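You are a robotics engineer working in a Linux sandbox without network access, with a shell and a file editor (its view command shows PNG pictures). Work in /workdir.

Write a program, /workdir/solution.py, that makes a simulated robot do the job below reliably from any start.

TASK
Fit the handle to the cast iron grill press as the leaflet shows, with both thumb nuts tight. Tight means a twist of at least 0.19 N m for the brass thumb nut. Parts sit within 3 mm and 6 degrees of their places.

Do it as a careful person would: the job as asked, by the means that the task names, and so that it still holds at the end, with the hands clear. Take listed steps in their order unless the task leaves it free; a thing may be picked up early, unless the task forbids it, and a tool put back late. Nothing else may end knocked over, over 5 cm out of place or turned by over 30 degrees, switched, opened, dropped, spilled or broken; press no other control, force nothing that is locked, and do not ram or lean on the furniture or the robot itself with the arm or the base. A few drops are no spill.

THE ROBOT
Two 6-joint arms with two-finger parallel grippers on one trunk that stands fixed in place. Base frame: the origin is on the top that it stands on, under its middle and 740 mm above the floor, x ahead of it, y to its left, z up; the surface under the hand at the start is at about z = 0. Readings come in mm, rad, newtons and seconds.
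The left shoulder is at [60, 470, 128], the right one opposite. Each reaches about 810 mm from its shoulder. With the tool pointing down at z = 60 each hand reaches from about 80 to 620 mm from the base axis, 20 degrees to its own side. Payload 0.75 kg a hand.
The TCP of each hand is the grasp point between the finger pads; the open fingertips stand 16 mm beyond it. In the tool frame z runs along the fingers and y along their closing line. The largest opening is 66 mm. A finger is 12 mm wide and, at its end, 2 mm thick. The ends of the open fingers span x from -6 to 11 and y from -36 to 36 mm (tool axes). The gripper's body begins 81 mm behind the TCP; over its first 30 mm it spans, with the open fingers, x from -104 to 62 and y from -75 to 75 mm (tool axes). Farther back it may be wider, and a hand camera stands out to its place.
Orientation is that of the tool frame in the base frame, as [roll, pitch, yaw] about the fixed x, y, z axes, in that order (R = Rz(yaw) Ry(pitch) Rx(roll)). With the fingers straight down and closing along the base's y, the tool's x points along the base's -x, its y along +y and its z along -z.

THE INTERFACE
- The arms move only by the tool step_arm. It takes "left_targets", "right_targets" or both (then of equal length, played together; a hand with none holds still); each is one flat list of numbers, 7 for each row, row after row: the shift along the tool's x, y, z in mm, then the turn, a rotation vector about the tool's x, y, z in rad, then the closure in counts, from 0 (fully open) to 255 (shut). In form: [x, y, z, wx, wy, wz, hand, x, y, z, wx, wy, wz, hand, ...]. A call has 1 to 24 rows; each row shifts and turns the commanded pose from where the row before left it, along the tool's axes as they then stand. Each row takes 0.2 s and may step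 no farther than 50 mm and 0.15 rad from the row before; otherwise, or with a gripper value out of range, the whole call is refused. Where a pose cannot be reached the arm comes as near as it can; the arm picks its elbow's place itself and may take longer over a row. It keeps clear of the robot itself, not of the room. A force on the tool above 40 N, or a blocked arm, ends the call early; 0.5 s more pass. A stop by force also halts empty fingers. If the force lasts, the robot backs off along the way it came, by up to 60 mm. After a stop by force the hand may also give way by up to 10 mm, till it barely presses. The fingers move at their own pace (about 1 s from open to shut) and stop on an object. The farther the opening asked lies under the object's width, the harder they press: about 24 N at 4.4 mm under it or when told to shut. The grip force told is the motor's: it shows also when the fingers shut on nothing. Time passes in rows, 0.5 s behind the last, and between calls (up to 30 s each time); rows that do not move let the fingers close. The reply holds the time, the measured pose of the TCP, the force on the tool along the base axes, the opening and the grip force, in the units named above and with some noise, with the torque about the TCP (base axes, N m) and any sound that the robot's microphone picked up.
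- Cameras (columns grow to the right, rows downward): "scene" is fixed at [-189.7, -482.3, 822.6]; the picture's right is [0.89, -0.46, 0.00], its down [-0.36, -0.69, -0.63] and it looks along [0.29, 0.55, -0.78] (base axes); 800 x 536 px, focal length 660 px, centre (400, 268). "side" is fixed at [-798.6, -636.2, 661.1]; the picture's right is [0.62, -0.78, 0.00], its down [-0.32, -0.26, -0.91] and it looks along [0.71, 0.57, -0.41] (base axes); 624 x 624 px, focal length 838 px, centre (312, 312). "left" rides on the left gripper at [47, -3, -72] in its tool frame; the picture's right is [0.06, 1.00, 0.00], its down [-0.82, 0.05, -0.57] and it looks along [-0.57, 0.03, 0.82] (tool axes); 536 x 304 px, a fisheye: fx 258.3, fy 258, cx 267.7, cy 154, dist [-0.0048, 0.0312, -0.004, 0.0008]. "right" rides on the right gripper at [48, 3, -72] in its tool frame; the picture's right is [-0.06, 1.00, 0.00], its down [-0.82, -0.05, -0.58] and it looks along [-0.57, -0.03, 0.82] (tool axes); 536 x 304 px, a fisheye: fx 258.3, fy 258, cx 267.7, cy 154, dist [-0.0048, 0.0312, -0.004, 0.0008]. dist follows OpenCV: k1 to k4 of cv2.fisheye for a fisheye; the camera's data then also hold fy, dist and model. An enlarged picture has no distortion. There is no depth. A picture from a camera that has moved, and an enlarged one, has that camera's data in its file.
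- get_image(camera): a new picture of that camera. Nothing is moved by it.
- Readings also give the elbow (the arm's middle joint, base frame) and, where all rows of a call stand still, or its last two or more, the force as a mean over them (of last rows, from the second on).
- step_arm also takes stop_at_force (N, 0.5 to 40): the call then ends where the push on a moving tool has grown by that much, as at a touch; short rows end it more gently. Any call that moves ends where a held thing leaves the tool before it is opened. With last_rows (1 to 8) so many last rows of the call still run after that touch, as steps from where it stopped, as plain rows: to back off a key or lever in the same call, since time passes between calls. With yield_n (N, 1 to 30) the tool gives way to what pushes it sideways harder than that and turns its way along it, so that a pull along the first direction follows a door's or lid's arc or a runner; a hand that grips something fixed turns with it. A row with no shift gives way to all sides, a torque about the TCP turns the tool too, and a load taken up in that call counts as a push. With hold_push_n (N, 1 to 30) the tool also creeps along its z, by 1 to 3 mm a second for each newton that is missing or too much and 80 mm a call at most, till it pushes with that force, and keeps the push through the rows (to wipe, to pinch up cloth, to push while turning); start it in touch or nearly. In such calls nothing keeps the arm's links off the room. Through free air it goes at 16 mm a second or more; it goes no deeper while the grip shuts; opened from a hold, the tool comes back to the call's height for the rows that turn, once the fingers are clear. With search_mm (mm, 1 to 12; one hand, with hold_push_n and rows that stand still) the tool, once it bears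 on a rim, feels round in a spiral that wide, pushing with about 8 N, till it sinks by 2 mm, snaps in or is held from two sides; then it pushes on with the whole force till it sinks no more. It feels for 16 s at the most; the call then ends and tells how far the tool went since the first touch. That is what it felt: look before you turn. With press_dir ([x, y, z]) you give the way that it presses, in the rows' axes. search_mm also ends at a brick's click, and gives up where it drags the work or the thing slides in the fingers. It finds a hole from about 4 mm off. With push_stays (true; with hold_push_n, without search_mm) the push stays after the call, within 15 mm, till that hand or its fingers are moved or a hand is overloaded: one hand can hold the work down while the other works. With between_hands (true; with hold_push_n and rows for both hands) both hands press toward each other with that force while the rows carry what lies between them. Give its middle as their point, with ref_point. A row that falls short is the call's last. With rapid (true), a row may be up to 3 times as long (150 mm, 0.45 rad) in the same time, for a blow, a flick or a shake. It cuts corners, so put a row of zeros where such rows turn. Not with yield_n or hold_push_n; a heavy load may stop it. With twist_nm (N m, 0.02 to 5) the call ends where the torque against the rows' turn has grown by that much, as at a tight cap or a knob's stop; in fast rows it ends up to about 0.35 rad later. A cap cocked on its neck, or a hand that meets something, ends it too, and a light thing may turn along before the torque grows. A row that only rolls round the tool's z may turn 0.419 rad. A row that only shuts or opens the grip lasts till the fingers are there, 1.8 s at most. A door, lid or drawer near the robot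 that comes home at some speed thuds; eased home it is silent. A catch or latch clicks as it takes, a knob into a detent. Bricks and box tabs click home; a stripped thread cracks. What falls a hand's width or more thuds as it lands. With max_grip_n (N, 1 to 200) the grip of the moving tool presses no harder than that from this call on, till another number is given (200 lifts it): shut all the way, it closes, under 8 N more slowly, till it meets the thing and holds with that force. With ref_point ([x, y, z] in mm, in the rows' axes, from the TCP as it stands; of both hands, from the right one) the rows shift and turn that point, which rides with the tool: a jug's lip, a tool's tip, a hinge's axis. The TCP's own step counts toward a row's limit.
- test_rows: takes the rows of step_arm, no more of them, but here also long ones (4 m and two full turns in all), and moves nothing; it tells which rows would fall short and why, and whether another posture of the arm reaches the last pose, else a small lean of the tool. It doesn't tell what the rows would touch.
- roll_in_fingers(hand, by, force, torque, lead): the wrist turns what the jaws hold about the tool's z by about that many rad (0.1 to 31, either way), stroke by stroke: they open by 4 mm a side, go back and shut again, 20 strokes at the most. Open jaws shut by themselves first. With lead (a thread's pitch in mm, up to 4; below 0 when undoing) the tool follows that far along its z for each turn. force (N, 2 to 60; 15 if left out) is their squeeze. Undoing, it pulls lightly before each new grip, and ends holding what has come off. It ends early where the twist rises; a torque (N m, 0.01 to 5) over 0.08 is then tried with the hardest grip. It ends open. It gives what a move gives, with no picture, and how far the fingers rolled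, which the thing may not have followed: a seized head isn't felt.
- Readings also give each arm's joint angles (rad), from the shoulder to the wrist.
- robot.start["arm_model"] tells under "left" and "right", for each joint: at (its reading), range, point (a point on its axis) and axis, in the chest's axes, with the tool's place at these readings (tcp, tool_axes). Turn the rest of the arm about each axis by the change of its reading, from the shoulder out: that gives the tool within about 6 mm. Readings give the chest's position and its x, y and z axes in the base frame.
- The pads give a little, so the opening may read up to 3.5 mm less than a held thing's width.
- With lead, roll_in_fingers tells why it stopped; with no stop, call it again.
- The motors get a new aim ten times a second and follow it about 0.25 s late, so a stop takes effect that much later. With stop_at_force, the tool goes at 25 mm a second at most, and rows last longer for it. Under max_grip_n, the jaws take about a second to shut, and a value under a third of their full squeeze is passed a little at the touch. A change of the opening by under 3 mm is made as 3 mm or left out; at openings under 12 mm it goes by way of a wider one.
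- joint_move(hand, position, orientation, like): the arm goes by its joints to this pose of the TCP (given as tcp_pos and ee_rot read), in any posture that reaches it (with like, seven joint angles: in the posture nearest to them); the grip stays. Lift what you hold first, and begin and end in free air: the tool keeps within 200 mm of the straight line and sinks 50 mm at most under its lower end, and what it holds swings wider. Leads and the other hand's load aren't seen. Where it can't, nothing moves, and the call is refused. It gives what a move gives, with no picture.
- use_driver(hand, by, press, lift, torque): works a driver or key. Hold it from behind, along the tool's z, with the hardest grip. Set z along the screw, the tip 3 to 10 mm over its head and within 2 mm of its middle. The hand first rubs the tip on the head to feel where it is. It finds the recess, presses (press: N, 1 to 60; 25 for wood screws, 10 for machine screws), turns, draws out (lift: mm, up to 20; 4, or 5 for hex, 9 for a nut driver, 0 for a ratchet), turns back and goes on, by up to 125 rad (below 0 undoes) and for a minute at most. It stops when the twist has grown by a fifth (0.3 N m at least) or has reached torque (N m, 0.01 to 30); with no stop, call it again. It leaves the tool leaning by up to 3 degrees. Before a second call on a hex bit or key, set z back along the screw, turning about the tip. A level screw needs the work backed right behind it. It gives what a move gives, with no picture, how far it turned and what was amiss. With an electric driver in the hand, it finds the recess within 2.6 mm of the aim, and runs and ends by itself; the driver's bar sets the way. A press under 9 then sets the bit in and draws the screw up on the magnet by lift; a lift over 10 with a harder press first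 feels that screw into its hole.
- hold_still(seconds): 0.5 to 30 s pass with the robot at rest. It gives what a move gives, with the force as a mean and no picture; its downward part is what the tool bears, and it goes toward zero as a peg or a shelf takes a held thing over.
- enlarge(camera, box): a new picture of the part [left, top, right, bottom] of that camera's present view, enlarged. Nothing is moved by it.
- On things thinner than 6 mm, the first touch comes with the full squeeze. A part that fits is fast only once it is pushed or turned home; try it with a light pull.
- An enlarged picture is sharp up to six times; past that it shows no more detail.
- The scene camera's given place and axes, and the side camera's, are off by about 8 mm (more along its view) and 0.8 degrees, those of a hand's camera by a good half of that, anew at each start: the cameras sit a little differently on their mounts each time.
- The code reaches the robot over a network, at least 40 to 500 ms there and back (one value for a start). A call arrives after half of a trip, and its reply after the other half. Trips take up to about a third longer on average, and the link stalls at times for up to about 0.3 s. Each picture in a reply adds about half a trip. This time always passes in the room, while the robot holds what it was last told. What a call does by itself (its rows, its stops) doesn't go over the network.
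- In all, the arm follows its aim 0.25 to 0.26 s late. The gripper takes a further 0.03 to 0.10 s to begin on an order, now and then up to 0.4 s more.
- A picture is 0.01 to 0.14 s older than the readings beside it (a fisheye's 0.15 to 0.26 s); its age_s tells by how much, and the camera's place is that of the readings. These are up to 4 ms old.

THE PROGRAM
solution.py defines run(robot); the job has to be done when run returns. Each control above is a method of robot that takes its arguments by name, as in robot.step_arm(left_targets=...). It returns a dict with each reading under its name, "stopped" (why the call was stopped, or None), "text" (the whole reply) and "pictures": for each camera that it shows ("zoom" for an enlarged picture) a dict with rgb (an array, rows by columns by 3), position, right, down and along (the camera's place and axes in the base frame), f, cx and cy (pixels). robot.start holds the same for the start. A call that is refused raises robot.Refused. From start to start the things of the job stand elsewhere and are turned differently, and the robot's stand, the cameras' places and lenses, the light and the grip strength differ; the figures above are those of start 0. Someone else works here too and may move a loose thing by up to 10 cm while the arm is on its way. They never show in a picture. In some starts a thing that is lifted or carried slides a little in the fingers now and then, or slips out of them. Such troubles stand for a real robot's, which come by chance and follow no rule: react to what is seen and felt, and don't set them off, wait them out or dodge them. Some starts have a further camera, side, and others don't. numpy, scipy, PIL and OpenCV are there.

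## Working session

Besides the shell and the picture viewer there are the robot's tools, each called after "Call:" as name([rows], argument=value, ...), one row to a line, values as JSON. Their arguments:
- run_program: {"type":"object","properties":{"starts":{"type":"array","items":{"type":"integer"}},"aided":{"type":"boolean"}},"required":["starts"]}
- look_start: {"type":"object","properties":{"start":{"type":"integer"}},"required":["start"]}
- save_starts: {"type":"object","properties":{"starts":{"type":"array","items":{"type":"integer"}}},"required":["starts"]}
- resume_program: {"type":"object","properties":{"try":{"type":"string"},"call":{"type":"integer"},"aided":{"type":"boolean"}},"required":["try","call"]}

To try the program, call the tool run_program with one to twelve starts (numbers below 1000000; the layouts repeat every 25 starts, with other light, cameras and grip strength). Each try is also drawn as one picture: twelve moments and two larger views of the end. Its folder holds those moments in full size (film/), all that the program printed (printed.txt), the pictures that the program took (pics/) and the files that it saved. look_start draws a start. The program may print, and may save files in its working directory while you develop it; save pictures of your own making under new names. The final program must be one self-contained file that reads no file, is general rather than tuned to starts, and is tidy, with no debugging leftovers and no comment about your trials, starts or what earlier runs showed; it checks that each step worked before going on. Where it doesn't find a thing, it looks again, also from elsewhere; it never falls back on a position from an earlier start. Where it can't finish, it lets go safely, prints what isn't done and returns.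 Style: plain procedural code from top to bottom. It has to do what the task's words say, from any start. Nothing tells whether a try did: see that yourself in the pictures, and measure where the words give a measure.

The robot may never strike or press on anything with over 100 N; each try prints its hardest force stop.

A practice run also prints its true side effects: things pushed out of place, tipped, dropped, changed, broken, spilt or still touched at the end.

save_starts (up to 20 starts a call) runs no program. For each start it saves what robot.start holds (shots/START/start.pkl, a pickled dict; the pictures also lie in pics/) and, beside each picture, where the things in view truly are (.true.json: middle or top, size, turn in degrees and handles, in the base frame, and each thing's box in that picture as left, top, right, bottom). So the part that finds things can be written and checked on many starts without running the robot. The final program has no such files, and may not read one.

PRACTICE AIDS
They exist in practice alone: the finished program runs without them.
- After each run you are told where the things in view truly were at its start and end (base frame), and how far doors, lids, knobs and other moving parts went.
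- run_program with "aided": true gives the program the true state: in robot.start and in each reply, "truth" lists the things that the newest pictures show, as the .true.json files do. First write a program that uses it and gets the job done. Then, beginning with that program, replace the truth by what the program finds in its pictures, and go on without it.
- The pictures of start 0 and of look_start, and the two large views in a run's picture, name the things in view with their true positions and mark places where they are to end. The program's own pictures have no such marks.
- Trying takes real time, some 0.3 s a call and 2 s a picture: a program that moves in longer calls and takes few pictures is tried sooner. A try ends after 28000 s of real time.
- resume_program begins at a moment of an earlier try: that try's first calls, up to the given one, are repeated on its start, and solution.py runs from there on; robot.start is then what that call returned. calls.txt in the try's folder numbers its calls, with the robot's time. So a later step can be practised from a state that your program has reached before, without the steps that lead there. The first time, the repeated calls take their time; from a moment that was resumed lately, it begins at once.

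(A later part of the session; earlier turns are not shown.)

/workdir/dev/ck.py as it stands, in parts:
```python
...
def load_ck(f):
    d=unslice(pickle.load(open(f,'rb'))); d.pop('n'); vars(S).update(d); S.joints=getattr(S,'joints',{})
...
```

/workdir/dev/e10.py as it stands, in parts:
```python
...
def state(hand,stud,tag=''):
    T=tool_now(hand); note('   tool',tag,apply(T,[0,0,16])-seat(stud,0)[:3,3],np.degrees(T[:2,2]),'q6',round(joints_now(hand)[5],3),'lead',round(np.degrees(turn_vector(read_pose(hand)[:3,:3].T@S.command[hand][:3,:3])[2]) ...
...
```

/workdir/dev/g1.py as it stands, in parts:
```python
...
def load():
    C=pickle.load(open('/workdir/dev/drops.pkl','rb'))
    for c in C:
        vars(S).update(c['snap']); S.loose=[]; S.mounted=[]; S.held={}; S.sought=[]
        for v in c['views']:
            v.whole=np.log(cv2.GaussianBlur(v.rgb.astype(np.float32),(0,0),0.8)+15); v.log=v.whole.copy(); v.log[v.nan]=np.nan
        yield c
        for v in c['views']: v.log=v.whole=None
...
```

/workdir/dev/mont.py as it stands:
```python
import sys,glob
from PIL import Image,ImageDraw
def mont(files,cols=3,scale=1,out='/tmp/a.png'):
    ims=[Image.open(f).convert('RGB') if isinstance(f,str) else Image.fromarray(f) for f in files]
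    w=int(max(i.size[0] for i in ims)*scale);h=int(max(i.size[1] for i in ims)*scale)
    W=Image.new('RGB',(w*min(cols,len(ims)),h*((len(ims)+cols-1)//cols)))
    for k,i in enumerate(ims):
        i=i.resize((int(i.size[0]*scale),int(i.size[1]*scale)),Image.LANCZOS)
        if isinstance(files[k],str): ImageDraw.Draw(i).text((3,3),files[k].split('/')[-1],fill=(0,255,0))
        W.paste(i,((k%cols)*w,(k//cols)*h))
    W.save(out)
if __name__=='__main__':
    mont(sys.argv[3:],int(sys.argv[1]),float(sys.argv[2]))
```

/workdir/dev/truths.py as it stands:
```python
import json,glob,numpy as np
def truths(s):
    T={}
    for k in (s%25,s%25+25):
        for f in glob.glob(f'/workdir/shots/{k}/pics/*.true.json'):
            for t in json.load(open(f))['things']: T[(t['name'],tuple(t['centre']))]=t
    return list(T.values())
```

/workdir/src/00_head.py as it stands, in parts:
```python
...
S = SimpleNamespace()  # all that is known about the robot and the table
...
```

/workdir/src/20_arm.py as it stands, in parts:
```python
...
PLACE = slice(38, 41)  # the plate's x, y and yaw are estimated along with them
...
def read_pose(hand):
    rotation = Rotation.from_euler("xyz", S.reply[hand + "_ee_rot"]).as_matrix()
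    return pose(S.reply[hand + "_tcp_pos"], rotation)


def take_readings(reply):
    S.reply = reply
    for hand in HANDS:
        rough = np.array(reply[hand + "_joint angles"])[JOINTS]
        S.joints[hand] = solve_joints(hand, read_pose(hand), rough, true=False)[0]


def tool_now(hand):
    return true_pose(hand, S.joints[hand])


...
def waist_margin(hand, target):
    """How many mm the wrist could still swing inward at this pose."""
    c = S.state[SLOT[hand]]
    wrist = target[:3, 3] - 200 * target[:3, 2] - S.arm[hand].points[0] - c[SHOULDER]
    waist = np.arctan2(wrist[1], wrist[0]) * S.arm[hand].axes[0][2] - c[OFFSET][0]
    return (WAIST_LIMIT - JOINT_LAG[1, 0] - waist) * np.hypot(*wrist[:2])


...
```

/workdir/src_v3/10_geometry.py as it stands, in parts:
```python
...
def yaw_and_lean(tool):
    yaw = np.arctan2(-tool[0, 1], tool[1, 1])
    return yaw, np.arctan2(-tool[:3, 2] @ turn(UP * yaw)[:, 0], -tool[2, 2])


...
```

```bash
cd /workdir; cat src/70_job.py; cat dev/mk.sh dev/e13.py dev/e15.py dev/mocks.sh; ls runs | tail -30
```

```text
# ---------------------------------------------------------------- setting parts over the studs

def fine(shape):
    return tolerances(0.4, 1.8, 0.7, 3 if is_round(shape) else 0.4)


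def has_slid(hand):
    """Measure the held part anew. Tells by how many mm it has moved in the fingers."""
    before = S.held[hand].pose
    measure_held(hand)
    return np.linalg.norm((S.held[hand].pose - before)[:3, 3])


def enter(hand, stud, turned, aside):
    """Put the held part's holes on the studs' tips, aiming so far aside. False if it doesn't go down."""
    part = S.held[hand]

    def tool(height):
        return seat(stud, height) @ pose([*aside, 0], turned) @ inverse(part.pose)

    move(hand, tool(STUD_TOP + 6), pace=7)
    for _ in range(3):
        miss = settle(hand, tool(STUD_TOP + 4), part.pose[:3, 3], fine(part.shape))
        note("settled", round(miss, 1), pose_error(hand, tool(STUD_TOP + 4), part.pose[:3, 3]) * [1, 1, 1, 57, 57, 57])
        if has_slid(hand) < 1:
            break
    nudge(hand, tool(NUT_REST), part.pose[:3, 3], fine(part.shape))
    slid = has_slid(hand)
    error = pose_error(hand, tool(NUT_REST), part.pose[:3, 3])
    note("entered", error * [1, 1, 1, 57, 57, 57], round(slid, 1), S.reply[hand + "_force"])
    return error[2] > -3.5 and np.hypot(*error[:2]) < 3


def set_on(hand, stud, z):
    """Bring the held part over its stud or studs, and lower it to this height."""
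    part = S.held[hand]
    measure_held(hand)
    way = stance(hand, part.shape, seat(stud, z), inverse(part.pose), obstacles(), (4.5,))
    note("over", round(way.room, 1), round(way.merit, 1), np.degrees(yaw_and_lean(way.tool)) if way.room > -99 else "")
    if way.room < -2:
        raise Mishap(f"the {part.shape.name} can't be brought to its place as it is held")
    sight(hand, (stud,) if stud else (1, -1), way.tool)
    measure_held(hand)

    def tool(height):
        return seat(stud, height) @ pose(rotation=way.turned) @ inverse(part.pose)

    S.tried.append((part.shape, stud))
    move(hand, tool(STUD_TOP + 20), pace=10)
    for aside in ((0, 0), (1.5, 0), (-1.5, 0), (0, 1.5), (0, -1.5)):
        if enter(hand, stud, way.turned, aside):
            move(hand, tool(z), pace=4)
            note("lowered", pose_error(hand, tool(z), part.pose[:3, 3]) * [1, 1, 1, 57, 57, 57], S.reply[hand + "_force"])
            if pose_error(hand, tool(z), part.pose[:3, 3])[2] > -5:
                return
        rise(hand, STUD_TOP + 6 - (tool_now(hand) @ part.pose)[2, 3])
    raise Mishap(f"the {part.shape.name} did not go down over the stud")


def seen_on(hand, shape, stud, z, spread=3):
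    """The pose of a part that should sit at about this height on its stud or studs; None if it isn't seen there."""
    T = seat(stud, z)
    view = take_close(hand, apply(T, UP * shape.top), 1.2 * shape.half[0] + 20)
    fit = fit_part(view, view.log, shape, inverse(camera_pose(view)) @ T, (2, 2, spread, 0.01, 0.01, 0.5), 5)
    note("   on", shape.name, fit.x[:3] + UP * z, round(fit.share, 2), fit.count)
    return T @ fit.change if fit.share > 0.5 and fit.count > 25 and np.abs(fit.x[:3]).max() < 5 else None


def is_on(hand, shape, stud, z):
    """Look from above whether a part sits on its stud or studs."""
    forget(PLACE, (2, 2, 0.5 * DEG))
    if not look_at_stud(hand, stud, pose(rotation=pointing(0, 15 * DEG))):
        find_plate(hand)
        look_at_stud(hand, stud, pose(rotation=pointing(0, 15 * DEG)))
    return seen_on(hand, shape, stud, z) is not None


def mount(shape, stud, z):
    """Set a part over a stud, or over both, to rest at this height. One that has slipped may already be there."""
    if (shape, stud) not in S.tried or not is_on(S.working, shape, stud, z):
        hand = fetch(shape, seat(stud, z))
        set_on(hand, stud, z)
        let_go(hand)
        rise(hand, 45)
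        if seen_on(hand, shape, stud, z) is None:
            raise Mishap(f"the {shape.name} is not seen in its place")
    S.mounted.append((shape, stud, z))


# ---------------------------------------------------------------- the nuts

def nut_grip(hand, centre, yaw):
    """The tool's pose round a nut with this middle, from straight above or as nearly so as the arm can."""
    pads, R = np.r_[centre[:2], max(centre[2] + 7, NUT_SEAT + 8)], pointing(yaw)
    tool = pose(pads - R @ NUT_PADS, R)
    return tipped(hand, tool, pads, np.array([0, 1, 0]), 9) @ tool


def take_nut(hand, stud, z, spread):
    """Measure a nut between the open fingers, and shut them round its axis. Tells its height."""
    T = seen_on(hand, NUT, stud, z, spread)
    if T is None:
        raise Mishap("a nut is not where it was")
    S.state[PLACE][:2] += 0.5 * (T - seat(stud, 0))[:2, 3]
    tool = nut_grip(hand, T[:3, 3], yaw_and_lean(tool_now(hand))[0])
    miss = settle(hand, tool, NUT_PADS, tolerances(0.7, 1.2, 1.2, 10), tries=4)
    set_fingers(hand, 0)
    note("  took", round(miss, 1), pose_error(hand, tool, NUT_PADS) * [1, 1, 1, 57, 57, 57], finger_gap(hand))
    if not holds(hand, NUT):
        raise Mishap("the fingers did not shut on a nut as they should")
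    return T[2, 3]


def release_nut(hand, wrist):
    """Open the fingers and turn the wrist back to this angle."""
    set_fingers(hand, NUT_GAP)
    if S.stopped:
        pin(hand)
    roll(hand, wrist - wrist_angle(hand))


def twisted(hand, by, pace, torque):
    """Turn the held nut on. True if the twist rose by this torque."""
    roll(hand, by, pace, twist_nm=torque)
    S.stopped = bool(S.reply["stopped"])
    return "torque grew" in S.reply["text"]


def screw_down(stud):
    """Run a nut down its stud, stroke by stroke, and tighten it."""
    hand, z = best_hand(seat(stud, 0)), S.nut_height.get(stud, NUT_REST)
    tool = nut_grip(hand, seat(stud, z)[:3, 3], 0)
    forget(PLACE, (2, 2, 0.5 * DEG))
    if not look_at_stud(hand, stud, tool):
        find_plate(hand)
        look_at_stud(hand, stud, tool)
    set_fingers(hand, NUT_GAP)
    T = seen_on(hand, NUT, stud, z)
    if T is None:
        raise Mishap("a nut is not on its stud")
    tool = nut_grip(hand, T[:3, 3], 0)
    note("screw", hand, stud, np.degrees(yaw_and_lean(tool)))
    move(hand, shifted(tool, UP * 25), pace=10)
    settle(hand, shifted(tool, UP * 25), NUT_PADS, tolerances(1.2, 3, 1.5, 5), tries=4)
    move(hand, tool, pace=6)
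    square = wrist_angle(hand)
    roll(hand, -STROKE / 2 - square)
    for _ in range(16):
        z = S.nut_height[stud] = take_nut(hand, stud, z, 1.5)
        if twisted(hand, STROKE, 0.41 if z > NUT_SEAT + 1.5 else 0.24, 0.14):
            break
        release_nut(hand, -STROKE / 2)
        z = max(z - STROKE / (2 * np.pi), NUT_SEAT)
    if z > NUT_SEAT + 2:
        raise Mishap("a nut does not run down its stud")
    for torque in TIGHT * np.array([1.25, 1.25, 1.15, 1.15, 1.05, 1.05]):
        release_nut(hand, square - 0.25)
        take_nut(hand, stud, NUT_SEAT, 0.3)
        if twisted(hand, 0.5, 0.05, float(torque)):
            note("TIGHT", torque)
            set_fingers(hand, NUT_GAP)
            return climb(hand)
    raise Mishap("a nut did not take the twist asked for")


# ---------------------------------------------------------------- the job

def leave_off():
    """Get the hand that is at work empty and clear of the table."""
    hand = S.working
    if hand in S.held:
        climb(hand)
        put_down(hand, S.held[hand].origin)
    elif hand and S.grip[hand] == 255:
        let_go(hand)
    if hand:
        climb(hand)


def persist(step, *arguments):
    """Do a step, and begin it anew after a mishap."""
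    for attempt in range(8):
        try:
            if attempt:
                leave_off()
            return step(*arguments)
        except (Mishap, S.robot.Refused) as mishap:
            trouble = mishap
            note("MISHAP", mishap)
    raise Unfinished(trouble)


def prepare():
    """Find the plate, calibrate both hands by it, and look over the table. Each attempt begins with another camera."""
    for hand in HANDS:
        park(hand)
    camera = S.cameras.pop(0)
    S.cameras.append(camera)
    if camera in HANDS:
        travel(camera, pose([240, SIDE[camera] * 170, 300], pointing(SIDE[camera] * 70 * DEG)))
    places = spot_plate(take(camera))
    if not places:
        raise Mishap("the plate was not found")
    S.state[PLACE], S.leaflet, views = places[0], None, []
    forget(PLACE, (20, 20, 0.1))
    for hand in HANDS[::-1]:
        views += calibrate(hand)
        S.leaflet = find_leaflet(views)
        fit_fingers(hand)
        for spot in search_spots(hand)[:3]:
            look_over(spot, 330)
    S.origin = S.state[PLACE].copy()


STEPS = [("find the plate", prepare), ("bring the plate within reach", bring_within_reach),
         ("set the first standoff", mount, STANDOFF, 1, STANDOFF_SEAT),
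         ("set the second standoff", mount, STANDOFF, -1, STANDOFF_SEAT),
         ("set the handle", mount, HANDLE, 0, HANDLE_SEAT),
         ("set the first nut", mount, NUT, 1, NUT_REST),
         ("set the second nut", mount, NUT, -1, NUT_REST),
         ("tighten the first nut", screw_down, 1), ("tighten the second nut", screw_down, -1)]


def run(robot):
    begin(robot)
    left_to_do = list(STEPS)
    try:
        while left_to_do:
            persist(*left_to_do[0][1:])
            left_to_do.pop(0)
        print("The handle is fitted and both nuts are tight.")
    except Unfinished as trouble:
        print(f"Stopped because {trouble}. Not done:", ", ".join(step[0] for step in left_to_do))
    try:
        persist(leave_off)
        persist(park, S.working or "left")
    except Unfinished as trouble:
        print(f"The hand is not clear because {trouble}.")


#!/bin/bash
# usage: [CK=checkpoint.pkl] mk.sh experiment.py  -> solution.py with logging
cd /workdir; cat src/[0-9]*.py dev/log.py "$@" > solution.py
if [ -n "$CK" ]; then python3 -c "
import pickle,base64,zlib,sys
d=pickle.load(open('$CK','rb'))
for v in d['lens'].values(): v.whole=None; v.log=v.log*0
print('CK=',repr(base64.b64encode(zlib.compress(pickle.dumps(d)))))" >> solution.py; fi
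python3 -m py_compile solution.py && date
_persist=persist; _begin=begin; ALL=list(STEPS)
def persist(step,*a):
    import traceback
    try: _persist(step,*a)
    except Unfinished: raise
    except Exception:
        note(traceback.format_exc()); save(); raise
    for k,s in enumerate(ALL):
        if s[1] is step and s[2:]==a: S.next=k+1; checkpoint('prep reach s1 s2 h n1 n2 t1 t2'.split()[k])
    if step is park: save()
def begin(robot):
    if 'arm_model' in robot.start and robot.start['time_s']<1: return _begin(robot)
    restore(robot); del STEPS[:S.next]
rng=np.random.default_rng(int(time.time()*1000)%10**6)
WHO={'standoff':2,'handle':0,'nut':2}
_set_on=set_on
def set_on(hand,stud,z):
    """practice: open the fingers on the way now and then"""
    global play
    part=S.held[hand]; name=part.shape.name
    if not WHO[name]: return _set_on(hand,stud,z)
    WHO[name]-=1
    climb(hand); S.held.pop(hand); here=tool_now(hand); old=play
    def p(hand,rows,end,**o):
        rows=np.reshape(rows,(-1,7)); k=rng.integers(max(1,len(rows)-4)); rows[k:,6]=40; S.grip[hand]=40; S.k=k/max(1,len(rows)-3)
        return old(hand,rows.ravel().tolist(),end,**o)
    target=viewpoint(hand,seat(stud,STUD_TOP)[:3,3],rng.uniform(-1,1),rng.uniform(0,.5),150,12)
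    play=p
    try: move(hand,target)
    finally: play=old
    S.dropped=tool_now(hand)[:3,3]*[1,1,0]
    raise Mishap('DROP '+name)
#!/bin/bash
# usage: mocks.sh "0 1 2" seed slips
cd /workdir; echo $1 | tr ' ' '\n' | xargs -P2 -I{} bash -c "echo {} \$(timeout 270 python3 dev/mock.py {} $2 $3 2>&1 | tail -4 | cut -c1-110 | tr '\n' '|')"
023_start304
023_start306
023_start307
023_start308
023_start311
023_start314
023_start315
023_start317
023_start319
023_start322
024_start302
024_start303
024_start304
024_start306
024_start307
024_start308
024_start311
024_start314
024_start315
024_start317
024_start319
024_start322
025_start401
025_start403
025_start406
025_start409
025_start412
025_start415
025_start418
025_start420
```

```bash
cd /workdir; ls; ls shots | tr '\n' ' '; cat dev/log.py; ls runs/025_start420; grep -h "leaflet" runs/025_start420/notes.txt | head -3 | cut -c1-200
```

```text
__pycache__
dev
old
pics
runs
shots
show_truth.py
solution.py
src
src_v1
src_v2
src_v3
start0
0 1 10 11 12 13 14 15 16 17 18 19 2 20 21 22 23 24 25 26 27 28 29 3 30 31 32 33 34 35 36 37 38 39 4 5 6 7 8 9 

# ---------------------------------------------------------------- development only
import pickle, time
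np.set_printoptions(precision=2,suppress=True,linewidth=170)
ODD=set(); LOG=[]; NOTES=open('notes.txt','w')
def note(*a): print('[%d %.0fs]'%(len(LOG),getattr(S,'reply',{}).get('time_s',0)),*a,file=NOTES,flush=True)
import faulthandler
WATCH=open('watchdog.txt','w')
_call=call
T0=time.time(); LIMIT=6000
faulthandler.dump_traceback_later(200,exit=True,file=WATCH)
def call(name,**k):
    if time.time()-T0>LIMIT or len(LOG)>2500:
        save(); raise SystemError('watchdog: too long')
    faulthandler.dump_traceback_later(300,exit=True,file=WATCH)
    r=_call(name,**k)
    LOG.append(dict(n=len(LOG)+1,name=name,args=k,cmd={h:S.command[h].copy() for h in HANDS},state=S.state.copy(),r={a:b for a,b in r.items() if a!='pictures'},last={a:b for a,b in S.reply.items() if a not in('pictures','truth')}))
    if 'truth' in r:
        S.truth=r['truth']
        for t in r['truth']:
            if 'tray' not in t['name'] and 'leaflet' not in t['name'] and t['foot_top_z'][0]<30 and (t['tilt']>3 or t['foot_top_z'][0] not in(0,4,16)) and not S.held:
                key=(t['name'],tuple(t['centre']),t['tilt'])
                if key not in ODD: ODD.add(key); note('   TRUTH',t['name'],t['centre'],'yaw',t['yaw'],'tilt',t['tilt'],t['foot_top_z'])
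    extra=[l for l in r['text'].split('\n') if l and not l.startswith(('time_s','left_','right_','chest')) and 'joints allow' not in l and l!='taken' and 'times; it has' not in l and name!='test_rows']
    if (extra or r['stopped']) and 'torque grew' not in r['text']: note('   <%s>'%name,extra,r['stopped'])
    return r
def save():
    pickle.dump(dict(log=LOG,start={a:b for a,b in S.robot.start.items() if a!='pictures'},mount=S.mount,state=S.state),open('log.pkl','wb'))
def truth(name,things=None):
    return [t for t in (things or S.robot.start['truth']) if name in t['name'] and 'tray' not in t['name']]
import copyreg
copyreg.pickle(Shape,lambda s:(slice,(tuple(s),)))
def unslice(v):
    if isinstance(v,slice) and isinstance(v.stop,tuple): return ([s for s in (STANDOFF,HANDLE,NUT) if tuple(s)==v.stop]+[Shape(*v.stop)])[0]
    if isinstance(v,(list,tuple)) and not isinstance(v,Shape): return type(v)(map(unslice,v))
    if isinstance(v,dict): return {k:unslice(x) for k,x in v.items()}
    if isinstance(v,SimpleNamespace): return SimpleNamespace(**unslice(vars(v)))
    return v
def checkpoint(name):
    note('CHECKPOINT',name,'call',len(LOG)+N0[0])
    pickle.dump({k:v for k,v in vars(S).items() if k not in('robot','reply')}|dict(n=len(LOG)+N0[0]),open('ck_%s.pkl'%name,'wb'))
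N0=[0]
def restore(robot):
    import base64,zlib; S.reply=robot.start
    d=unslice(pickle.loads(zlib.decompress(base64.b64decode(CK)))); N0[0]=d.pop('n')
    vars(S).update(d); S.robot=robot; S.joints={}; take_readings(robot.start)
calls.txt
ck_h.pkl
ck_n1.pkl
ck_prep.pkl
ck_reach.pkl
ck_s1.pkl
ck_s2.pkl
film
film.png
log.pkl
notes.txt
pics
printed.txt
solution.py
watchdog.txt
```

View /workdir/start0/pics/000_side.png

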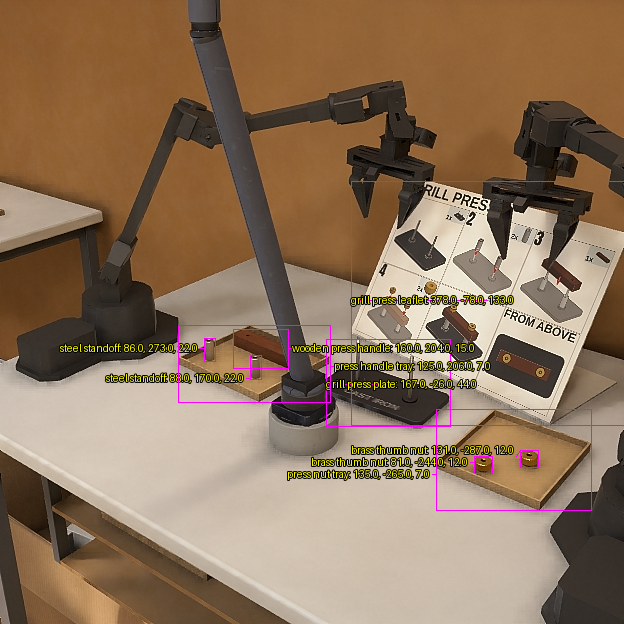

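View /workdir/start0/pics/000_scene.png

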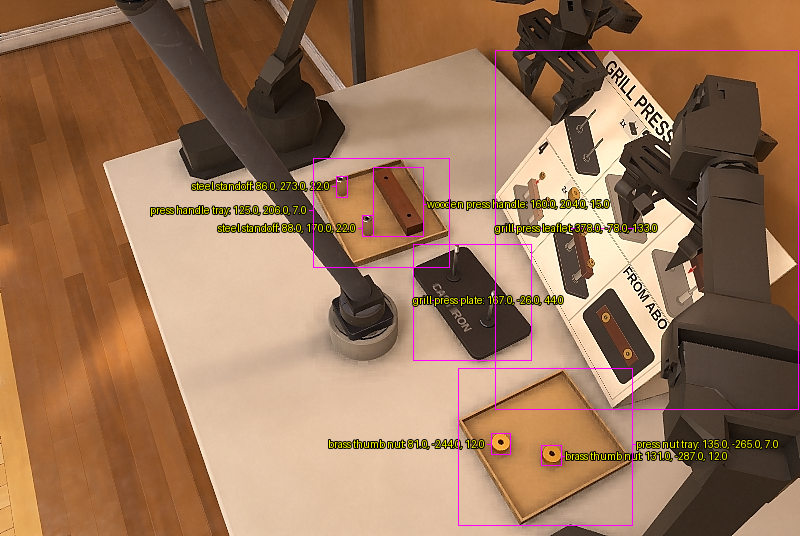

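```bash
cd /workdir; python3 - <<'E'
import json,numpy as np,glob
c=json.load(open('start0/pics/000_scene.json'));print(c)
def ray(c,u,v,z=0):
    d=np.array(c['along'])+np.array(c['right'])*(u-c['cx'])/c['f']+np.array(c['down'])*(v-c['cy'])/c['f']
    p=np.array(c['position']);return p+d*(z-p[2])/d[2]
for uv in [(480,50),(103,161),(228,535),(540,112)]: print(uv,ray(c,*uv).round())
for s in range(25):
    t=json.load(open(glob.glob(f'shots/{s}/pics/*scene.true.json')[0]))
    t=t if isinstance(t,list) else t.get('things',t)
    l=[x for x in t if 'leaflet' in x['name']][0]; p=[x for x in t if 'plate' in x['name']][0]
    print(s,l['centre'],l['yaw'],l.get('size'),p['centre'][:2],p['yaw'])
E
grep -n -B3 "force" runs/025_start420/notes.txt runs/025_start401/notes.txt | cut -c1-220 | head -50
```

```text
{'position': [-189.7, -482.3, 822.6], 'right': [0.8855, -0.4646, 0.0], 'down': [-0.3622, -0.6905, -0.6261], 'along': [0.2909, 0.5545, -0.7797], 'f': 659.5, 'cx': 400.0, 'cy': 268.0, 'age_s': 0.121}
(480, 50) [554. 561.   0.]
(103, 161) [-249.  580.    0.]
(228, 535) [-259. -167.    0.]
(540, 112) [546. 324.   0.]
0 [378.0, -78.0, 133.0] -100.0 [420.0, 193.0, 265.0] [167.0, -26.0] -88.0
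1 [381.0, 2.0, 133.0] -87.0 [420.0, 193.0, 265.0] [193.0, -34.0] -93.0
2 [377.0, -12.0, 133.0] -95.0 [420.0, 193.0, 265.0] [137.0, -47.0] -89.0
3 [358.0, 3.0, 133.0] -87.0 [420.0, 193.0, 265.0] [137.0, -65.0] -80.0
4 [332.0, -6.0, 133.0] -94.0 [420.0, 193.0, 265.0] [118.0, -16.0] -91.0
5 [384.0, -76.0, 133.0] -87.0 [420.0, 193.0, 265.0] [142.0, 24.0] -91.0
6 [352.0, -103.0, 133.0] -93.0 [420.0, 193.0, 265.0] [131.0, -61.0] -84.0
7 [390.0, -113.0, 133.0] -94.0 [420.0, 193.0, 265.0] [165.0, -45.0] -65.0
8 [342.0, -75.0, 133.0] -91.0 [420.0, 193.0, 265.0] [148.0, -47.0] -106.0
9 [383.0, -172.0, 133.0] -85.0 [420.0, 193.0, 265.0] [167.0, -32.0] -95.0
10 [388.0, -146.0, 133.0] -82.0 [420.0, 193.0, 265.0] [179.0, -51.0] -79.0
11 [374.0, -52.0, 133.0] -85.0 [420.0, 193.0, 265.0] [138.0, -72.0] -97.0
12 [439.0, -43.0, 133.0] -89.0 [420.0, 193.0, 265.0] [208.0, -57.0] -71.0
13 [365.0, 17.0, 133.0] -88.0 [420.0, 193.0, 265.0] [144.0, -50.0] -86.0
14 [391.0, -37.0, 133.0] -91.0 [420.0, 193.0, 265.0] [175.0, -40.0] -119.0
15 [376.0, 12.0, 133.0] -89.0 [420.0, 193.0, 265.0] [140.0, -68.0] -80.0
16 [408.0, -131.0, 133.0] -85.0 [420.0, 193.0, 265.0] [177.0, -34.0] -80.0
17 [479.0, -163.0, 133.0] -100.0 [420.0, 193.0, 265.0] [263.0, -32.0] 91.0
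18 [391.0, -105.0, 133.0] -84.0 [420.0, 193.0, 265.0] [147.0, -53.0] -113.0
19 [378.0, -91.0, 133.0] -79.0 [420.0, 193.0, 265.0] [131.0, -44.0] -101.0
runs/025_start420/notes.txt-267-[595 1299s]    creep 0.44
runs/025_start420/notes.txt-268-[595 1299s] look right [ 210. -170.] [('nut', [178.5, -115.4, 11.9], 1.63)] 1 [ 146.22 -256.64]
runs/025_start420/notes.txt-269-[596 1299s]   suspect 0.51 [ 392.2  -324.8    12.55]
runs/025_start420/notes.txt:270:[598 1313s]    <step_arm> ['stops so far: 1, the hardest at 40 N', 'stopped in row 10 (right hand): the force on the tool passed its limit at 40 N (the readings are from after the stop); t
--
runs/025_start420/notes.txt-323-[638 1415s]   suspect 0.42 [ 435.7  -298.3    12.55]
runs/025_start420/notes.txt-324-[638 1415s]   suspect 0.42 [ 492.7 -248.3   13.7]
runs/025_start420/notes.txt-325-[639 1426s]    <joint_move> ['stops so far: 1, the hardest at 40 N'] None
runs/025_start420/notes.txt:326:[640 1428s]    <step_arm> ['stops so far: 2, the hardest at 46 N', 'stopped in row 7 (right hand): the force on the tool passed its limit at 46 N (the readings are from after the stop); th
runs/025_start420/notes.txt-327-[641 1429s]    <joint_move> ['stops so far: 2, the hardest at 46 N'] None
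runs/025_start420/notes.txt:328:[642 1431s]    <step_arm> ['stops so far: 3, the hardest at 47 N', 'stopped in row 8 (right hand): the force on the tool passed its limit at 47 N (the readings are from after the stop); th
runs/025_start420/notes.txt-329-[642 1431s] examine nut [ 494.2  -275.3    12.55] 0 [0.  0.  7.5] 0
runs/025_start420/notes.txt-330-[643 1432s]    <joint_move> ['stops so far: 3, the hardest at 47 N'] None
runs/025_start420/notes.txt:331:[644 1434s]    <step_arm> ['stops so far: 4, the hardest at 47 N', 'stopped in row 5 (right hand): the force on the tool passed its limit at 45 N (the readings are from after the stop); th
runs/025_start420/notes.txt-332-[645 1435s]    <joint_move> ['stops so far: 4, the hardest at 47 N'] None
runs/025_start420/notes.txt:333:[646 1437s]    <step_arm> ['stops so far: 5, the hardest at 47 N', 'stopped in row 6 (right hand): the force on the tool passed its limit at 43 N (the readings are from after the stop); th
--
runs/025_start420/notes.txt-353-[662 1473s]   suspect 0.45 [ 193.2 -145.3    9.5]
runs/025_start420/notes.txt-354-[662 1473s]   suspect 0.44 [ 435.7  -271.3    12.55]
runs/025_start420/notes.txt-355-[663 1483s]    <joint_move> ['stops so far: 5, the hardest at 47 N'] None
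runs/025_start420/notes.txt:356:[664 1485s]    <step_arm> ['stops so far: 6, the hardest at 50 N', 'stopped in row 6 (right hand): the force on the tool passed its limit at 50 N (the readings are from after the stop); th
--
runs/025_start420/notes.txt-409-[713 1613s] look right [ 210. -170.] [('nut', [178.7, -115.6, 11.9], 1.61)] 1 [ 146.48 -256.82]
runs/025_start420/notes.txt-410-[714 1613s]   suspect 0.44 [ 399.7  -299.3    12.55]
runs/025_start420/notes.txt-411-[715 1624s]    <joint_move> ['stops so far: 6, the hardest at 50 N'] None
runs/025_start420/notes.txt:412:[716 1627s]    <step_arm> ['stops so far: 7, the hardest at 56 N', 'stopped in row 12 (right hand): the force on the tool passed its limit at 56 N (the readings are from after the stop); t
--
runs/025_start420/notes.txt-467-[759 1742s]   suspect 0.42 [ 191.7 -141.3    9.6]
runs/025_start420/notes.txt-468-[759 1742s]   suspect 0.41 [ 393.7  -295.3    12.55]
runs/025_start420/notes.txt-469-[760 1753s]    <joint_move> ['stops so far: 7, the hardest at 56 N'] None
runs/025_start420/notes.txt:470:[761 1755s]    <step_arm> ['stops so far: 8, the hardest at 62 N', 'stopped in row 6 (right hand): the force on the tool passed its limit at 62 N (the readings are from after the stop); th
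--
runs/025_start420/notes.txt-472-[763 1758s]    <step_arm> ['stops so far: 9, the hardest at 62 N', 'stopped in row 9 (right hand): the arm was blocked (hand on something outside); the commanded pose is now the measured o
runs/025_start420/notes.txt-473-[763 1758s] examine nut [ 492.7  -287.3    12.55] 0 [0.  0.  7.5] 0
runs/025_start420/notes.txt-474-[764 1759s]    <joint_move> ['stops so far: 9, the hardest at 62 N'] None
runs/025_start420/notes.txt:475:[765 1760s]    <step_arm> ['stops so far: 10, the hardest at 62 N', 'stopped in row 3 (right hand): the force on the tool passed its limit at 45 N (the readings are from after the stop); t
runs/025_start420/notes.txt-476-[766 1761s]    <joint_move> ['stops so far: 10, the hardest at 62 N'] None
runs/025_start420/notes.txt:477:[767 1764s]    <step_arm> ['stops so far: 11, the hardest at 62 N', 'stopped in row 9 (right hand): the force on the tool passed its limit at 51 N (the readings are from after the stop); t
runs/025_start420/notes.txt-478-[767 1764s] examine nut [ 491.2  -328.3    12.55] 0 [0.  0.  7.5] 0
runs/025_start420/notes.txt-479-[768 1765s]    <joint_move> ['stops so far: 11, the hardest at 62 N'] None
runs/025_start420/notes.txt:480:[769 1767s]    <step_arm> ['stops so far: 12, the hardest at 62 N', 'stopped in row 8 (right hand): the force on the tool passed its limit at 46 N (the readings are from after the stop); t
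--
runs/025_start420/notes.txt-496-[781 1795s]   suspect 0.45 [ 437.2  -277.3    12.55]
runs/025_start420/notes.txt-497-[781 1795s]   suspect 0.44 [ 191.7 -145.3    9.5]
runs/025_start420/notes.txt-498-[782 1805s]    <joint_move> ['stops so far: 12, the hardest at 62 N'] None
runs/025_start420/notes.txt:499:[783 1807s]    <step_arm> ['stops so far: 13, the hardest at 62 N', 'stopped in row 6 (right hand): the force on the tool passed its limit at 46 N (the readings are from after the stop); t
runs/025_start420/notes.txt-500-[784 1808s]    <joint_move> ['stops so far: 13, the hardest at 62 N'] None
runs/025_start420/notes.txt:501:[785 1810s]    <step_arm> ['stops so far: 14, the hardest at 64 N', 'stopped in row 6 (right hand): the force on the tool passed its limit at 64 N (the readings are from after the stop); t
runs/025_start420/notes.txt-502-[785 1810s] examine nut [ 491.2  -269.8    12.55] 0 [0.  0.  7.5] 0
runs/025_start420/notes.txt-503-[786 1811s]    <joint_move> ['stops so far: 14, the hardest at 64 N'] NoneTraceback (most recent call last):
  File "<stdin>", line 10, in <module>
IndexError: list index out of range
```

```bash
cd /workdir; cat dev/ed.py dev/ck.py; cat dev/feas2.py; python3 - <<'E'
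import sys; sys.path.insert(0,'dev')
import pickle
for s in (401,420,406,409):
    d=pickle.load(open(f'runs/025_start{s}/ck_prep.pkl','rb')); print(s,d['leaflet'][0][:2,3].round(),d['leaflet'][1])
E
```

```text
import re,sys
def sub(f,a,b,n=1):
    s=open('/workdir/src/'+f).read(); assert s.count(a)>=1,(f,a); assert n==0 or s.count(a)==n,(f,a,s.count(a)); open('/workdir/src/'+f,'w').write(s.replace(a,b))
def fn(f,name,new):
    """replace a whole top-level function"""
    s=open('/workdir/src/'+f).read(); m=re.search(r'^def %s\(.*?(?=^def |^# ---|^[A-Z_]+ = |\Z)'%name,s,re.S|re.M); assert m,(f,name)
    open('/workdir/src/'+f,'w').write(s[:m.start()]+(new.strip('\n')+'\n\n\n' if new.strip() else '')+s[m.end():])
import off; globals().update({k:v for k,v in off.__dict__.items() if not k.startswith('__')})
def unslice(v):
    if isinstance(v,slice) and isinstance(v.stop,tuple): return ([s for s in (STANDOFF,HANDLE,NUT) if tuple(s)==v.stop]+[Shape(*v.stop)])[0]
    if isinstance(v,(list,tuple)) and not isinstance(v,Shape): return type(v)(map(unslice,v))
    if isinstance(v,dict): return {k:unslice(x) for k,x in v.items()}
    if isinstance(v,SimpleNamespace): return SimpleNamespace(**unslice(vars(v)))
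    return v
def load_ck(f):
    d=unslice(pickle.load(open(f,'rb'))); d.pop('n'); vars(S).update(d); S.joints=getattr(S,'joints',{})
def rviews(run,ck):
    load_ck(ck); L=pickle.load(open(f'/workdir/runs/{run}/log.pkl','rb')); out={}; held=S.held; S.held={}
    ents=[e for e in L['log'] if e['name'] in('enlarge','get_image')]
    files=sorted((f for f in glob.glob(f'/workdir/runs/{run}/pics/*.png') if '/000_' not in f),key=lambda f:int(os.path.basename(f).split('_')[0]))[-len(ents):]
    for e,f in zip(ents,files):
        S.state=e['state']; take_readings(e["last"]); h=e['args']['camera']; p=loadpic(f); v=make_view(p,h if h in HANDS else None); v.rgb=p['rgb']; v.state=e['state']; v.file=f; v.e=e; out[int(os.path.basename(f).split('_')[0])]=v
    S.state=L['state']; S.L=L; S.held=held
    return out
import sys; sys.path.insert(0,'/workdir/dev')
from lay import *
import off
off.__dict__['note']=lambda *a:None
def prep(n):
    setup(n); S.loose=[p for i,p in enumerate(S.loose) if sum(q.shape is p.shape for q in S.loose[:i])<(1 if p.shape is HANDLE else 2)]
    for _ in range(5):
        b=plan_pull()
        if b is None: break
        S.state[PLACE]=dict(pulls(S.state[PLACE].copy(),b[0],loose_blocks()+surroundings()))[b[1]]
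def case(seed):
    rng=np.random.default_rng(seed); n=seed%25; prep(n)
    shape=[STANDOFF,STANDOFF,STANDOFF,NUT,NUT,HANDLE][rng.integers(6)]; second=rng.integers(2)
    order=[(STANDOFF,1,16),(STANDOFF,-1,16),(HANDLE,0,52),(NUT,1,80),(NUT,-1,80)]; k={STANDOFF:second,HANDLE:2,NUT:3+second}[shape]
    S.mounted=order[:k]
    for sh,_,_ in order[:k+1]:
        c=[p for p in S.loose if p.shape is sh]
        if c: part=c[rng.integers(len(c))]; S.loose=[p for p in S.loose if p is not part]
    goal=seat(*order[k][1:]); s=rng.random(); near=middle_of(part)*s+(1-s)*goal[:3,3]; blocks=things()
    tilt=rng.choice({'nut':[0,90,90,180,180],'standoff':[0,90,90,90,90],'handle':[0,0,90]}[shape.name])
    def place(xy,yaw): return pose(floor_under(np.r_[xy,0]))@lying(shape,tilt,yaw)
    def free(T): return distances(np.vstack([shell(shape,T),apply(T,UP*shape.top/2),*[shell(shape,T@pose(UP*shape.top*f)@np.diag([1,1,.01,1])) for f in np.arange(.1,1,.1)*(shape is not NUT)+.6*(shape is NUT)]]),blocks).min()>-0.4
    for _ in range(2000):
        xy=near[:2]+rng.normal(0,30,2); yaw=rng.uniform(0,7)
        if free(place(xy,yaw)): break
    rolled=False
    if tilt==90 and is_round(shape) and rng.random()<0.6:
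        d=turn(UP*yaw)[:2,0]
        for _ in range(60):
            if not free(place(xy+d,yaw)):
                rolled=True
                for _ in range(40*(shape is STANDOFF)):
                    c=[(xy+turn(UP*y)[:2,0]*.5,y) for y in yaw+np.array([2,-2,4,-4])*DEG]; c=[x for x in c if free(place(*x))]
                    if c: xy,yaw=c[0]
                break
            xy=xy+d
    part=SimpleNamespace(shape=shape,pose=place(xy,yaw),score=2); S.loose.append(part)
    return part,goal,f'{seed} {shape.name} {tilt} {middle_of(part).round()} yaw {round(yaw/DEG)%360} {"rolled" if rolled else ""}'
def solve(part,goal):
    out=[]
    for _ in range(5):
        side=middle_of(part)[1]; hands=sorted((h for h in HANDS if SIDE[h]*side>-140),key=lambda h:-SIDE[h]*side)
        for h in hands:
            way=plan(h,part,part.pose,goal)
            if way: return out+[f'direct {h[0]} {way.room:.1f} {np.degrees(yaw_and_lean(way.tool)).round()}']
        try: h,way,spot=plan_aside(hands,part,goal)
        except Mishap: return out+['FAIL']
        t=round(np.degrees(np.arccos(spot[2,2]))); out.append(f'{h[0]} {way.room:.1f} {"end" if abs(way.grip[2,1])>.7 else ""} {np.degrees(yaw_and_lean(way.tool)).round()} ->{t}')
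        part.pose=spot if t!=42 else flat_pose(*spot[:2,3],yaw_of(spot),floor_under(spot[:3,3])[2])
    return out+['LOOP']
if __name__=='__main__':
    for seed in eval(sys.argv[1]):
        part,goal,txt=case(seed); t=time.time(); print(txt,solve(part,goal),round(time.time()-t),flush=True)
401 [281.  -6.] 228.0
420 [294. -11.] 236.0
406 [ 254. -106.] 240.0
409 [355. -78.] 248.0
```

```bash
cd /workdir; grep -n -v "plate \|creep\|suspect" runs/025_start409/notes.txt | cut -c1-200 | tail -62
```

```text
45:[74 146s] fingers right 0.89 40 0.5 [-5.93  4.13  9.12] [-6.22  4.55  9.24]
47:[77 152s] look right [ 120. -210.] [('nut', [159.8, -212.1, 3.7], 1.93), ('nut', [148.5, -260.8, 3.8], 1.83)] 2 [ 143.9  -267.35]
48:[80 158s] look right [ 210. -170.] [('nut', [159.7, -211.4, 3.7], 1.85), ('nut', [148.5, -260.0, 3.8], 1.74)] 2 [ 144.37 -266.65]
49:[83 163s] look right [  40. -220.] [('nut', [159.1, -213.1, 3.8], 1.88), ('nut', [147.9, -262.0, 3.8], 1.74)] 2 [ 143.16 -268.38]
64:[114 224s] fingers left 0.66 29 1.1 [-2.14  3.79  6.16] [-2.32  4.66  7.06]
65:[117 233s] look left [120. 210.] [('handle', [170.4, 183.8, 3.4], 1.61), ('standoff', [108.1, 263.9, 3.9], 1.9), ('standoff', [64.3, 288.2, -0.4], 1.73)] 5 [135.84 183.95]
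67:[120 240s] look left [210. 170.] [('handle', [170.9, 184.6, 3.6], 1.68), ('standoff', [108.5, 264.9, 3.9], 1.88)] 5 [137.51 182.82]
68:[123 247s] look left [ 40. 220.] [('handle', [170.5, 182.5, 5.7], 1.76), ('standoff', [108.1, 262.9, 3.9], 1.91), ('standoff', [64.3, 287.3, -0.3], 1.8)] 5 [135.77 183.05]
69:[123 247s] CHECKPOINT prep call 123
70:[123 247s] reach 12.2 [0. 0. 0.] (-1, 12) [2, -5]
73:[127 257s] stud -1 True 1.0 66 0.2 [-0.01  0.09  0.01]
74:[127 257s] pull left -1 12 1.6 [-5.55  6.  ]
75:[134 271s]   pulled 7 5.8 [3.9  1.43 0.03] [-3.9, 5.0, -1.4]
76:[135 274s]   pulled 10.899468538292894 5.8 [ 0.37  2.2  -0.06] [-2.9, -1.3, 0.8]
79:[141 283s] reach 0.4 [ 8.42 -2.79 -0.08] None [7, 6]
80:[141 283s] CHECKPOINT reach call 141
81:[144 292s] look left [108.11 262.92] [('standoff', [108.6, 263.9, 3.9], 1.85), ('standoff', [64.7, 288.0, -0.5], 1.6)] 5 [136.19 183.96]
82:[149 301s] pick standoff 5.0 3.7 [ 0. 18.] 30 0.97 [-0.17  0.08  0.05  0.   -0.   -0.  ]
83:[155 310s]   down [ 0.77  0.07  0.05 -0.   -0.    0.  ]
84:[159 320s]    TRUTH steel standoff [90.0, -35.0, 8.0] yaw -158.0 tilt 90 [-2.0, 18.0]
85:[159 320s]    <step_arm> ['heard: thud'] None
86:[159 320s] MISHAP DROP standoff
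88:[164 329s] look right [188.59 -69.98] [('nut', [159.3, -212.0, 4.2], 1.71), ('nut', [148.7, -261.3, 4.0], 1.76)] 4 [ 147.25 -267.63]
92:[172 348s] examine standoff [ 96.59 -33.98   9.85] 80 [ 93.24 -36.07   5.9 ] 89
93:[172 348s] stage right 90 [ 298.   -378.      7.85]
95:[177 373s] pick standoff -1.2 -11.9 [21.7 30. ] 50 0.74 [-1.03  0.04 -0.5  -0.07  0.06  0.  ]
96:[184 386s] MISHAP the fingers did not get down round the standoff
97:[193 400s] examine standoff [ 93.04 -35.61   6.8 ] 107 [ 93.14 -36.18   7.48] 92
98:[193 400s] stage left 90 [310.   270.     7.85]
100:[202 437s] pick standoff -1.5 -13.0 [-158.38  -45.  ] 50 0.92 [-2.16  0.63 -0.48  0.4  -0.39 -0.  ]
101:[215 457s] MISHAP the fingers did not get down round the standoff
104:[228 488s] examine standoff [ 94.02 -36.34   5.8 ] 79 [ 93.89 -35.07   6.67] 90
105:[228 488s] stage left 90 [310.   270.     7.85]
107:[239 533s] pick standoff -1.0 -15.6 [-158.3  -45. ] 50 0.81 [-1.83  0.25  1.23  0.09  0.21  0.  ]
108:[251 551s] MISHAP the fingers did not get down round the standoff
109:[262 575s] examine standoff [ 94.09 -36.31   5.95] 104 [ 93.11 -36.11   7.73] 89
110:[262 575s] stage left 90 [310.   270.     7.85]
112:[269 605s] pick standoff -1.1 -14.7 [21.66 30.  ] 50 0.8 [-0.71 -0.74  1.47  0.17  0.08 -0.  ]
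113:[281 624s] MISHAP the fingers did not get down round the standoff
115:[291 643s] examine standoff [ 94.29 -37.21   7.11] 114 [ 92.94 -35.98   6.96] 89
116:[291 643s] stage left 90 [310.   270.     7.85]
118:[298 673s] pick standoff -1.1 -17.7 [21.64 30.  ] 50 0.83 [-0.24 -0.18  0.76  0.09  0.18 -0.  ]
119:[309 691s] MISHAP the fingers did not get down round the standoff
122:[321 718s] examine standoff [ 93.36 -36.63   7.55] 102 [ 93.77 -35.91   6.36] 90
123:[321 718s] stage left 90 [310.   270.     7.85]
125:[332 759s] pick standoff -0.8 -18.4 [-157.84  -45.  ] 50 0.95 [-1.34 -0.55  0.69 -0.38  0.24 -0.  ]
126:[346 780s] MISHAP the fingers did not get down round the standoff
127:[357 803s] examine standoff [ 94.65 -36.3    6.42] 100 [ 93.04 -36.15   7.38] 92
128:[357 803s] stage left 90 [310.   270.     7.85]
129:[364 829s] pick standoff -1.0 -20.6 [21.6 30. ] 50 0.74 [-0.29  0.49 -0.06  0.19 -0.38  0.  ]
130:[379 850s] MISHAP the fingers did not get down round the standoff
```

```bash
cd /workdir; cat dev/off.py | head -30; cat > /tmp/a.py <<'E'
import sys; sys.path.insert(0,'/workdir/dev')
from ck import *
load_ck('/workdir/runs/025_start409/ck_reach.pkl'); L=pickle.load(open('/workdir/runs/025_start409/log.pkl','rb'))
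print(S.state[PLACE])
for e in L['log']:
    if 177<=e['n']<=185 or 202<=e['n']<=216:
        if 'left_tcp_pos' not in e['r']: continue
        S.state=e['state']; take_readings(e['r']); h='right' if e['n']<190 else 'left'
        T=tool_now(h); print(e['n'],e['name'],T[:3,3].round(1),np.degrees(yaw_and_lean(T)).round(1),'waist',round(waist_margin(h,T),1),e['r'][h+'_force'],e['r']['stopped'], (e['cmd'][h]-read_pose(h))[:3,3].round(1), 'reach' in e['r']['text'])
E
python3 /tmp/a.py; ls runs/025_start409/pics | sed -n '30,45p'
```

```text
import glob,pickle,json,sys,types,os
import numpy as np
from PIL import Image
for f in sorted(glob.glob('/workdir/src/[0-9]*.py')): exec(compile(open(f).read(),f,'exec'))
from mont import mont
from truths import truths
np.set_printoptions(precision=2,suppress=True,linewidth=170)
def note(*a): print(*a)
def offline(s):
    begin(types.SimpleNamespace(start=pickle.load(open(f'/workdir/shots/{s}/start.pkl','rb')) if isinstance(s,int) else s))
def loadpic(f):
    c=json.load(open(f.replace('.png','.json'))); c['rgb']=np.array(Image.open(f).convert('RGB')); return c
def views(run,final=False):
    """all pictures of a run as views, by file number; view.state is the estimate when it was taken"""
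    L=pickle.load(open(f'/workdir/runs/{run}/log.pkl','rb')); st=dict(L['start'])
    st['pictures']={c:loadpic(f'/workdir/runs/{run}/pics/000_{c}.png') for c in ('left','right','scene')}; offline(st); out={}
    ents=[e for e in L['log'] if e['name'] in('enlarge','get_image')]; files=sorted((f for f in glob.glob(f'/workdir/runs/{run}/pics/*.png') if '/000_' not in f),key=lambda f:int(os.path.basename(f).split('_')[0]))
    for e,f in zip(ents,files):
        S.state=L['state'] if final else e['state']
        take_readings(e["last"]); h=e['args']['camera']; p=loadpic(f); v=make_view(p,h if h in HANDS else None); v.rgb=p['rgb']; v.state=e['state']; v.file=f; v.e=e; out[int(os.path.basename(f).split('_')[0])]=v
    S.state=L['state']; S.L=L
    return out
def draw(v,T,edges,im=None,c=(0,255,0)):
    im=v.rgb.copy() if im is None else im
    for p in pixels(v,apply(T,edges[:,0])): cv2.circle(im,(int(p[0]*16),int(p[1]*16)),10,c,-1,cv2.LINE_AA,4)
    return im
def masked(v):
    im=v.rgb.copy(); m=np.isnan(v.log[...,0]); im[m]=im[m]//2+np.array([0,0,100],np.uint8); return im
[177.85 -35.2   -1.74]
178 step_arm [ 97.8 -34.8  42.1] [21.6 30. ] waist 5.3 [-0.2, 0.3, -1.6] None [ 1.4  5.7 12.1] False
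179 step_arm [ 98.4 -33.3  43.2] [21.7 29.8] waist 5.5 [-1.1, -4.5, -1.0] None [ 0.7  4.3 10.9] False
180 step_arm [ 99.4 -32.6  30.2] [21.3 29.5] waist 6.1 [0.1, -0.1, 11.9] None [0.  4.1 0.1] False
181 step_arm [ 99.4 -32.8  30. ] [21.5 29.8] waist 6.3 [-2.7, -7.6, 8.3] None [0.1 4.3 0.4] False
182 step_arm [ 99.6 -32.   30.2] [21.4 30. ] waist 6.9 [-0.1, -2.8, 13.0] None [-0.2  3.5 -1.3] False
183 step_arm [ 99.4 -32.1  30.3] [21.3 30.4] waist 7.6 [-0.8, -2.7, 14.6] None [ 0.1  3.5 -3. ] False
184 step_arm [101.  -29.   31.2] [20.8 28.6] waist 7.9 [-0.2, 0.2, 13.0] None [-1.3 -0.2 -5.3] False
185 step_arm [102.3 -27.2 138.4] [20.8 28.7] waist 8.9 [1.5, 6.5, 1.0] None [-1.5  0.4 11.3] False
203 step_arm [110.8 -33.2  45.8] [-157.6  -44.9] waist 60.9 [2.0, 2.0, -0.8] None [-8.  -4.  12.2] False
204 step_arm [109.5 -32.4  45.5] [-158.1  -44.2] waist 58.5 [1.3, -1.1, -0.7] None [-7.  -4.5 13. ] False
205 step_arm [105.8 -34.5  46.2] [-157.8  -44.9] waist 55.8 [-1.4, 4.3, 0.3] None [-4.4 -2.7 11.7] False
206 step_arm [105.2 -33.6  45.5] [-158.   -43.8] waist 53.2 [-0.5, 3.5, -1.4] None [-5.2 -3.4 12. ] False
207 step_arm [102.5 -35.2  45.9] [-157.9  -45. ] waist 52.7 [-0.2, 0.1, -0.6] None [-3.  -1.8 11.2] False
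208 step_arm [102.3 -34.9  45.7] [-158.1  -45. ] waist 52.6 [1.4, -1.2, -0.8] None [-3.2 -1.3 10.6] False
209 step_arm [102.2 -34.1  45.1] [-157.9  -44.9] waist 52.5 [2.2, -5.8, -0.2] None [-3.3 -1.5 10.7] False
210 step_arm [101.9 -32.8  43.8] [-158.1  -44.3] waist 51.4 [3.1, -7.2, -1.4] None [-3.1 -2.6 11.6] False
211 step_arm [102.5 -32.6  26. ] [-157.9  -45.1] waist 53.6 [-1.6, 6.2, 4.3] None [-3.2 -3.3  5.5] False
212 step_arm [102.3 -33.6  26.2] [-157.8  -45.5] waist 54.1 [-1.4, 6.5, 4.1] None [-3.  -2.1  5.3] False
213 step_arm [102.5 -34.1  26.3] [-157.7  -45.5] waist 54.2 [-2.2, 7.7, 5.2] None [-3.  -1.5  3.6] False
214 step_arm [102.9 -35.   26.1] [-158.2  -45.8] waist 55.2 [2.1, 1.9, 6.0] None [-3.5 -0.3  2.3] False
215 step_arm [102.4 -35.1  26.5] [-157.9  -46.1] waist 55.3 [0.8, 1.8, 8.7] None [-2.8  0.2  0.3] False
216 step_arm [ 98.6 -34.7 138.2] [-158.   -46.1] waist 52.1 [2.3, -4.2, 0.7] None [ 0.4 -0.9 11.9] False
043_right.png
044_right.json
044_right.png
048_right.json
048_right.png
052_right.json
052_right.png
058_side.json
058_side.png
062_right.json
062_right.png
063_right.json
063_right.png
067_right.json
067_right.png
071_right.json
```

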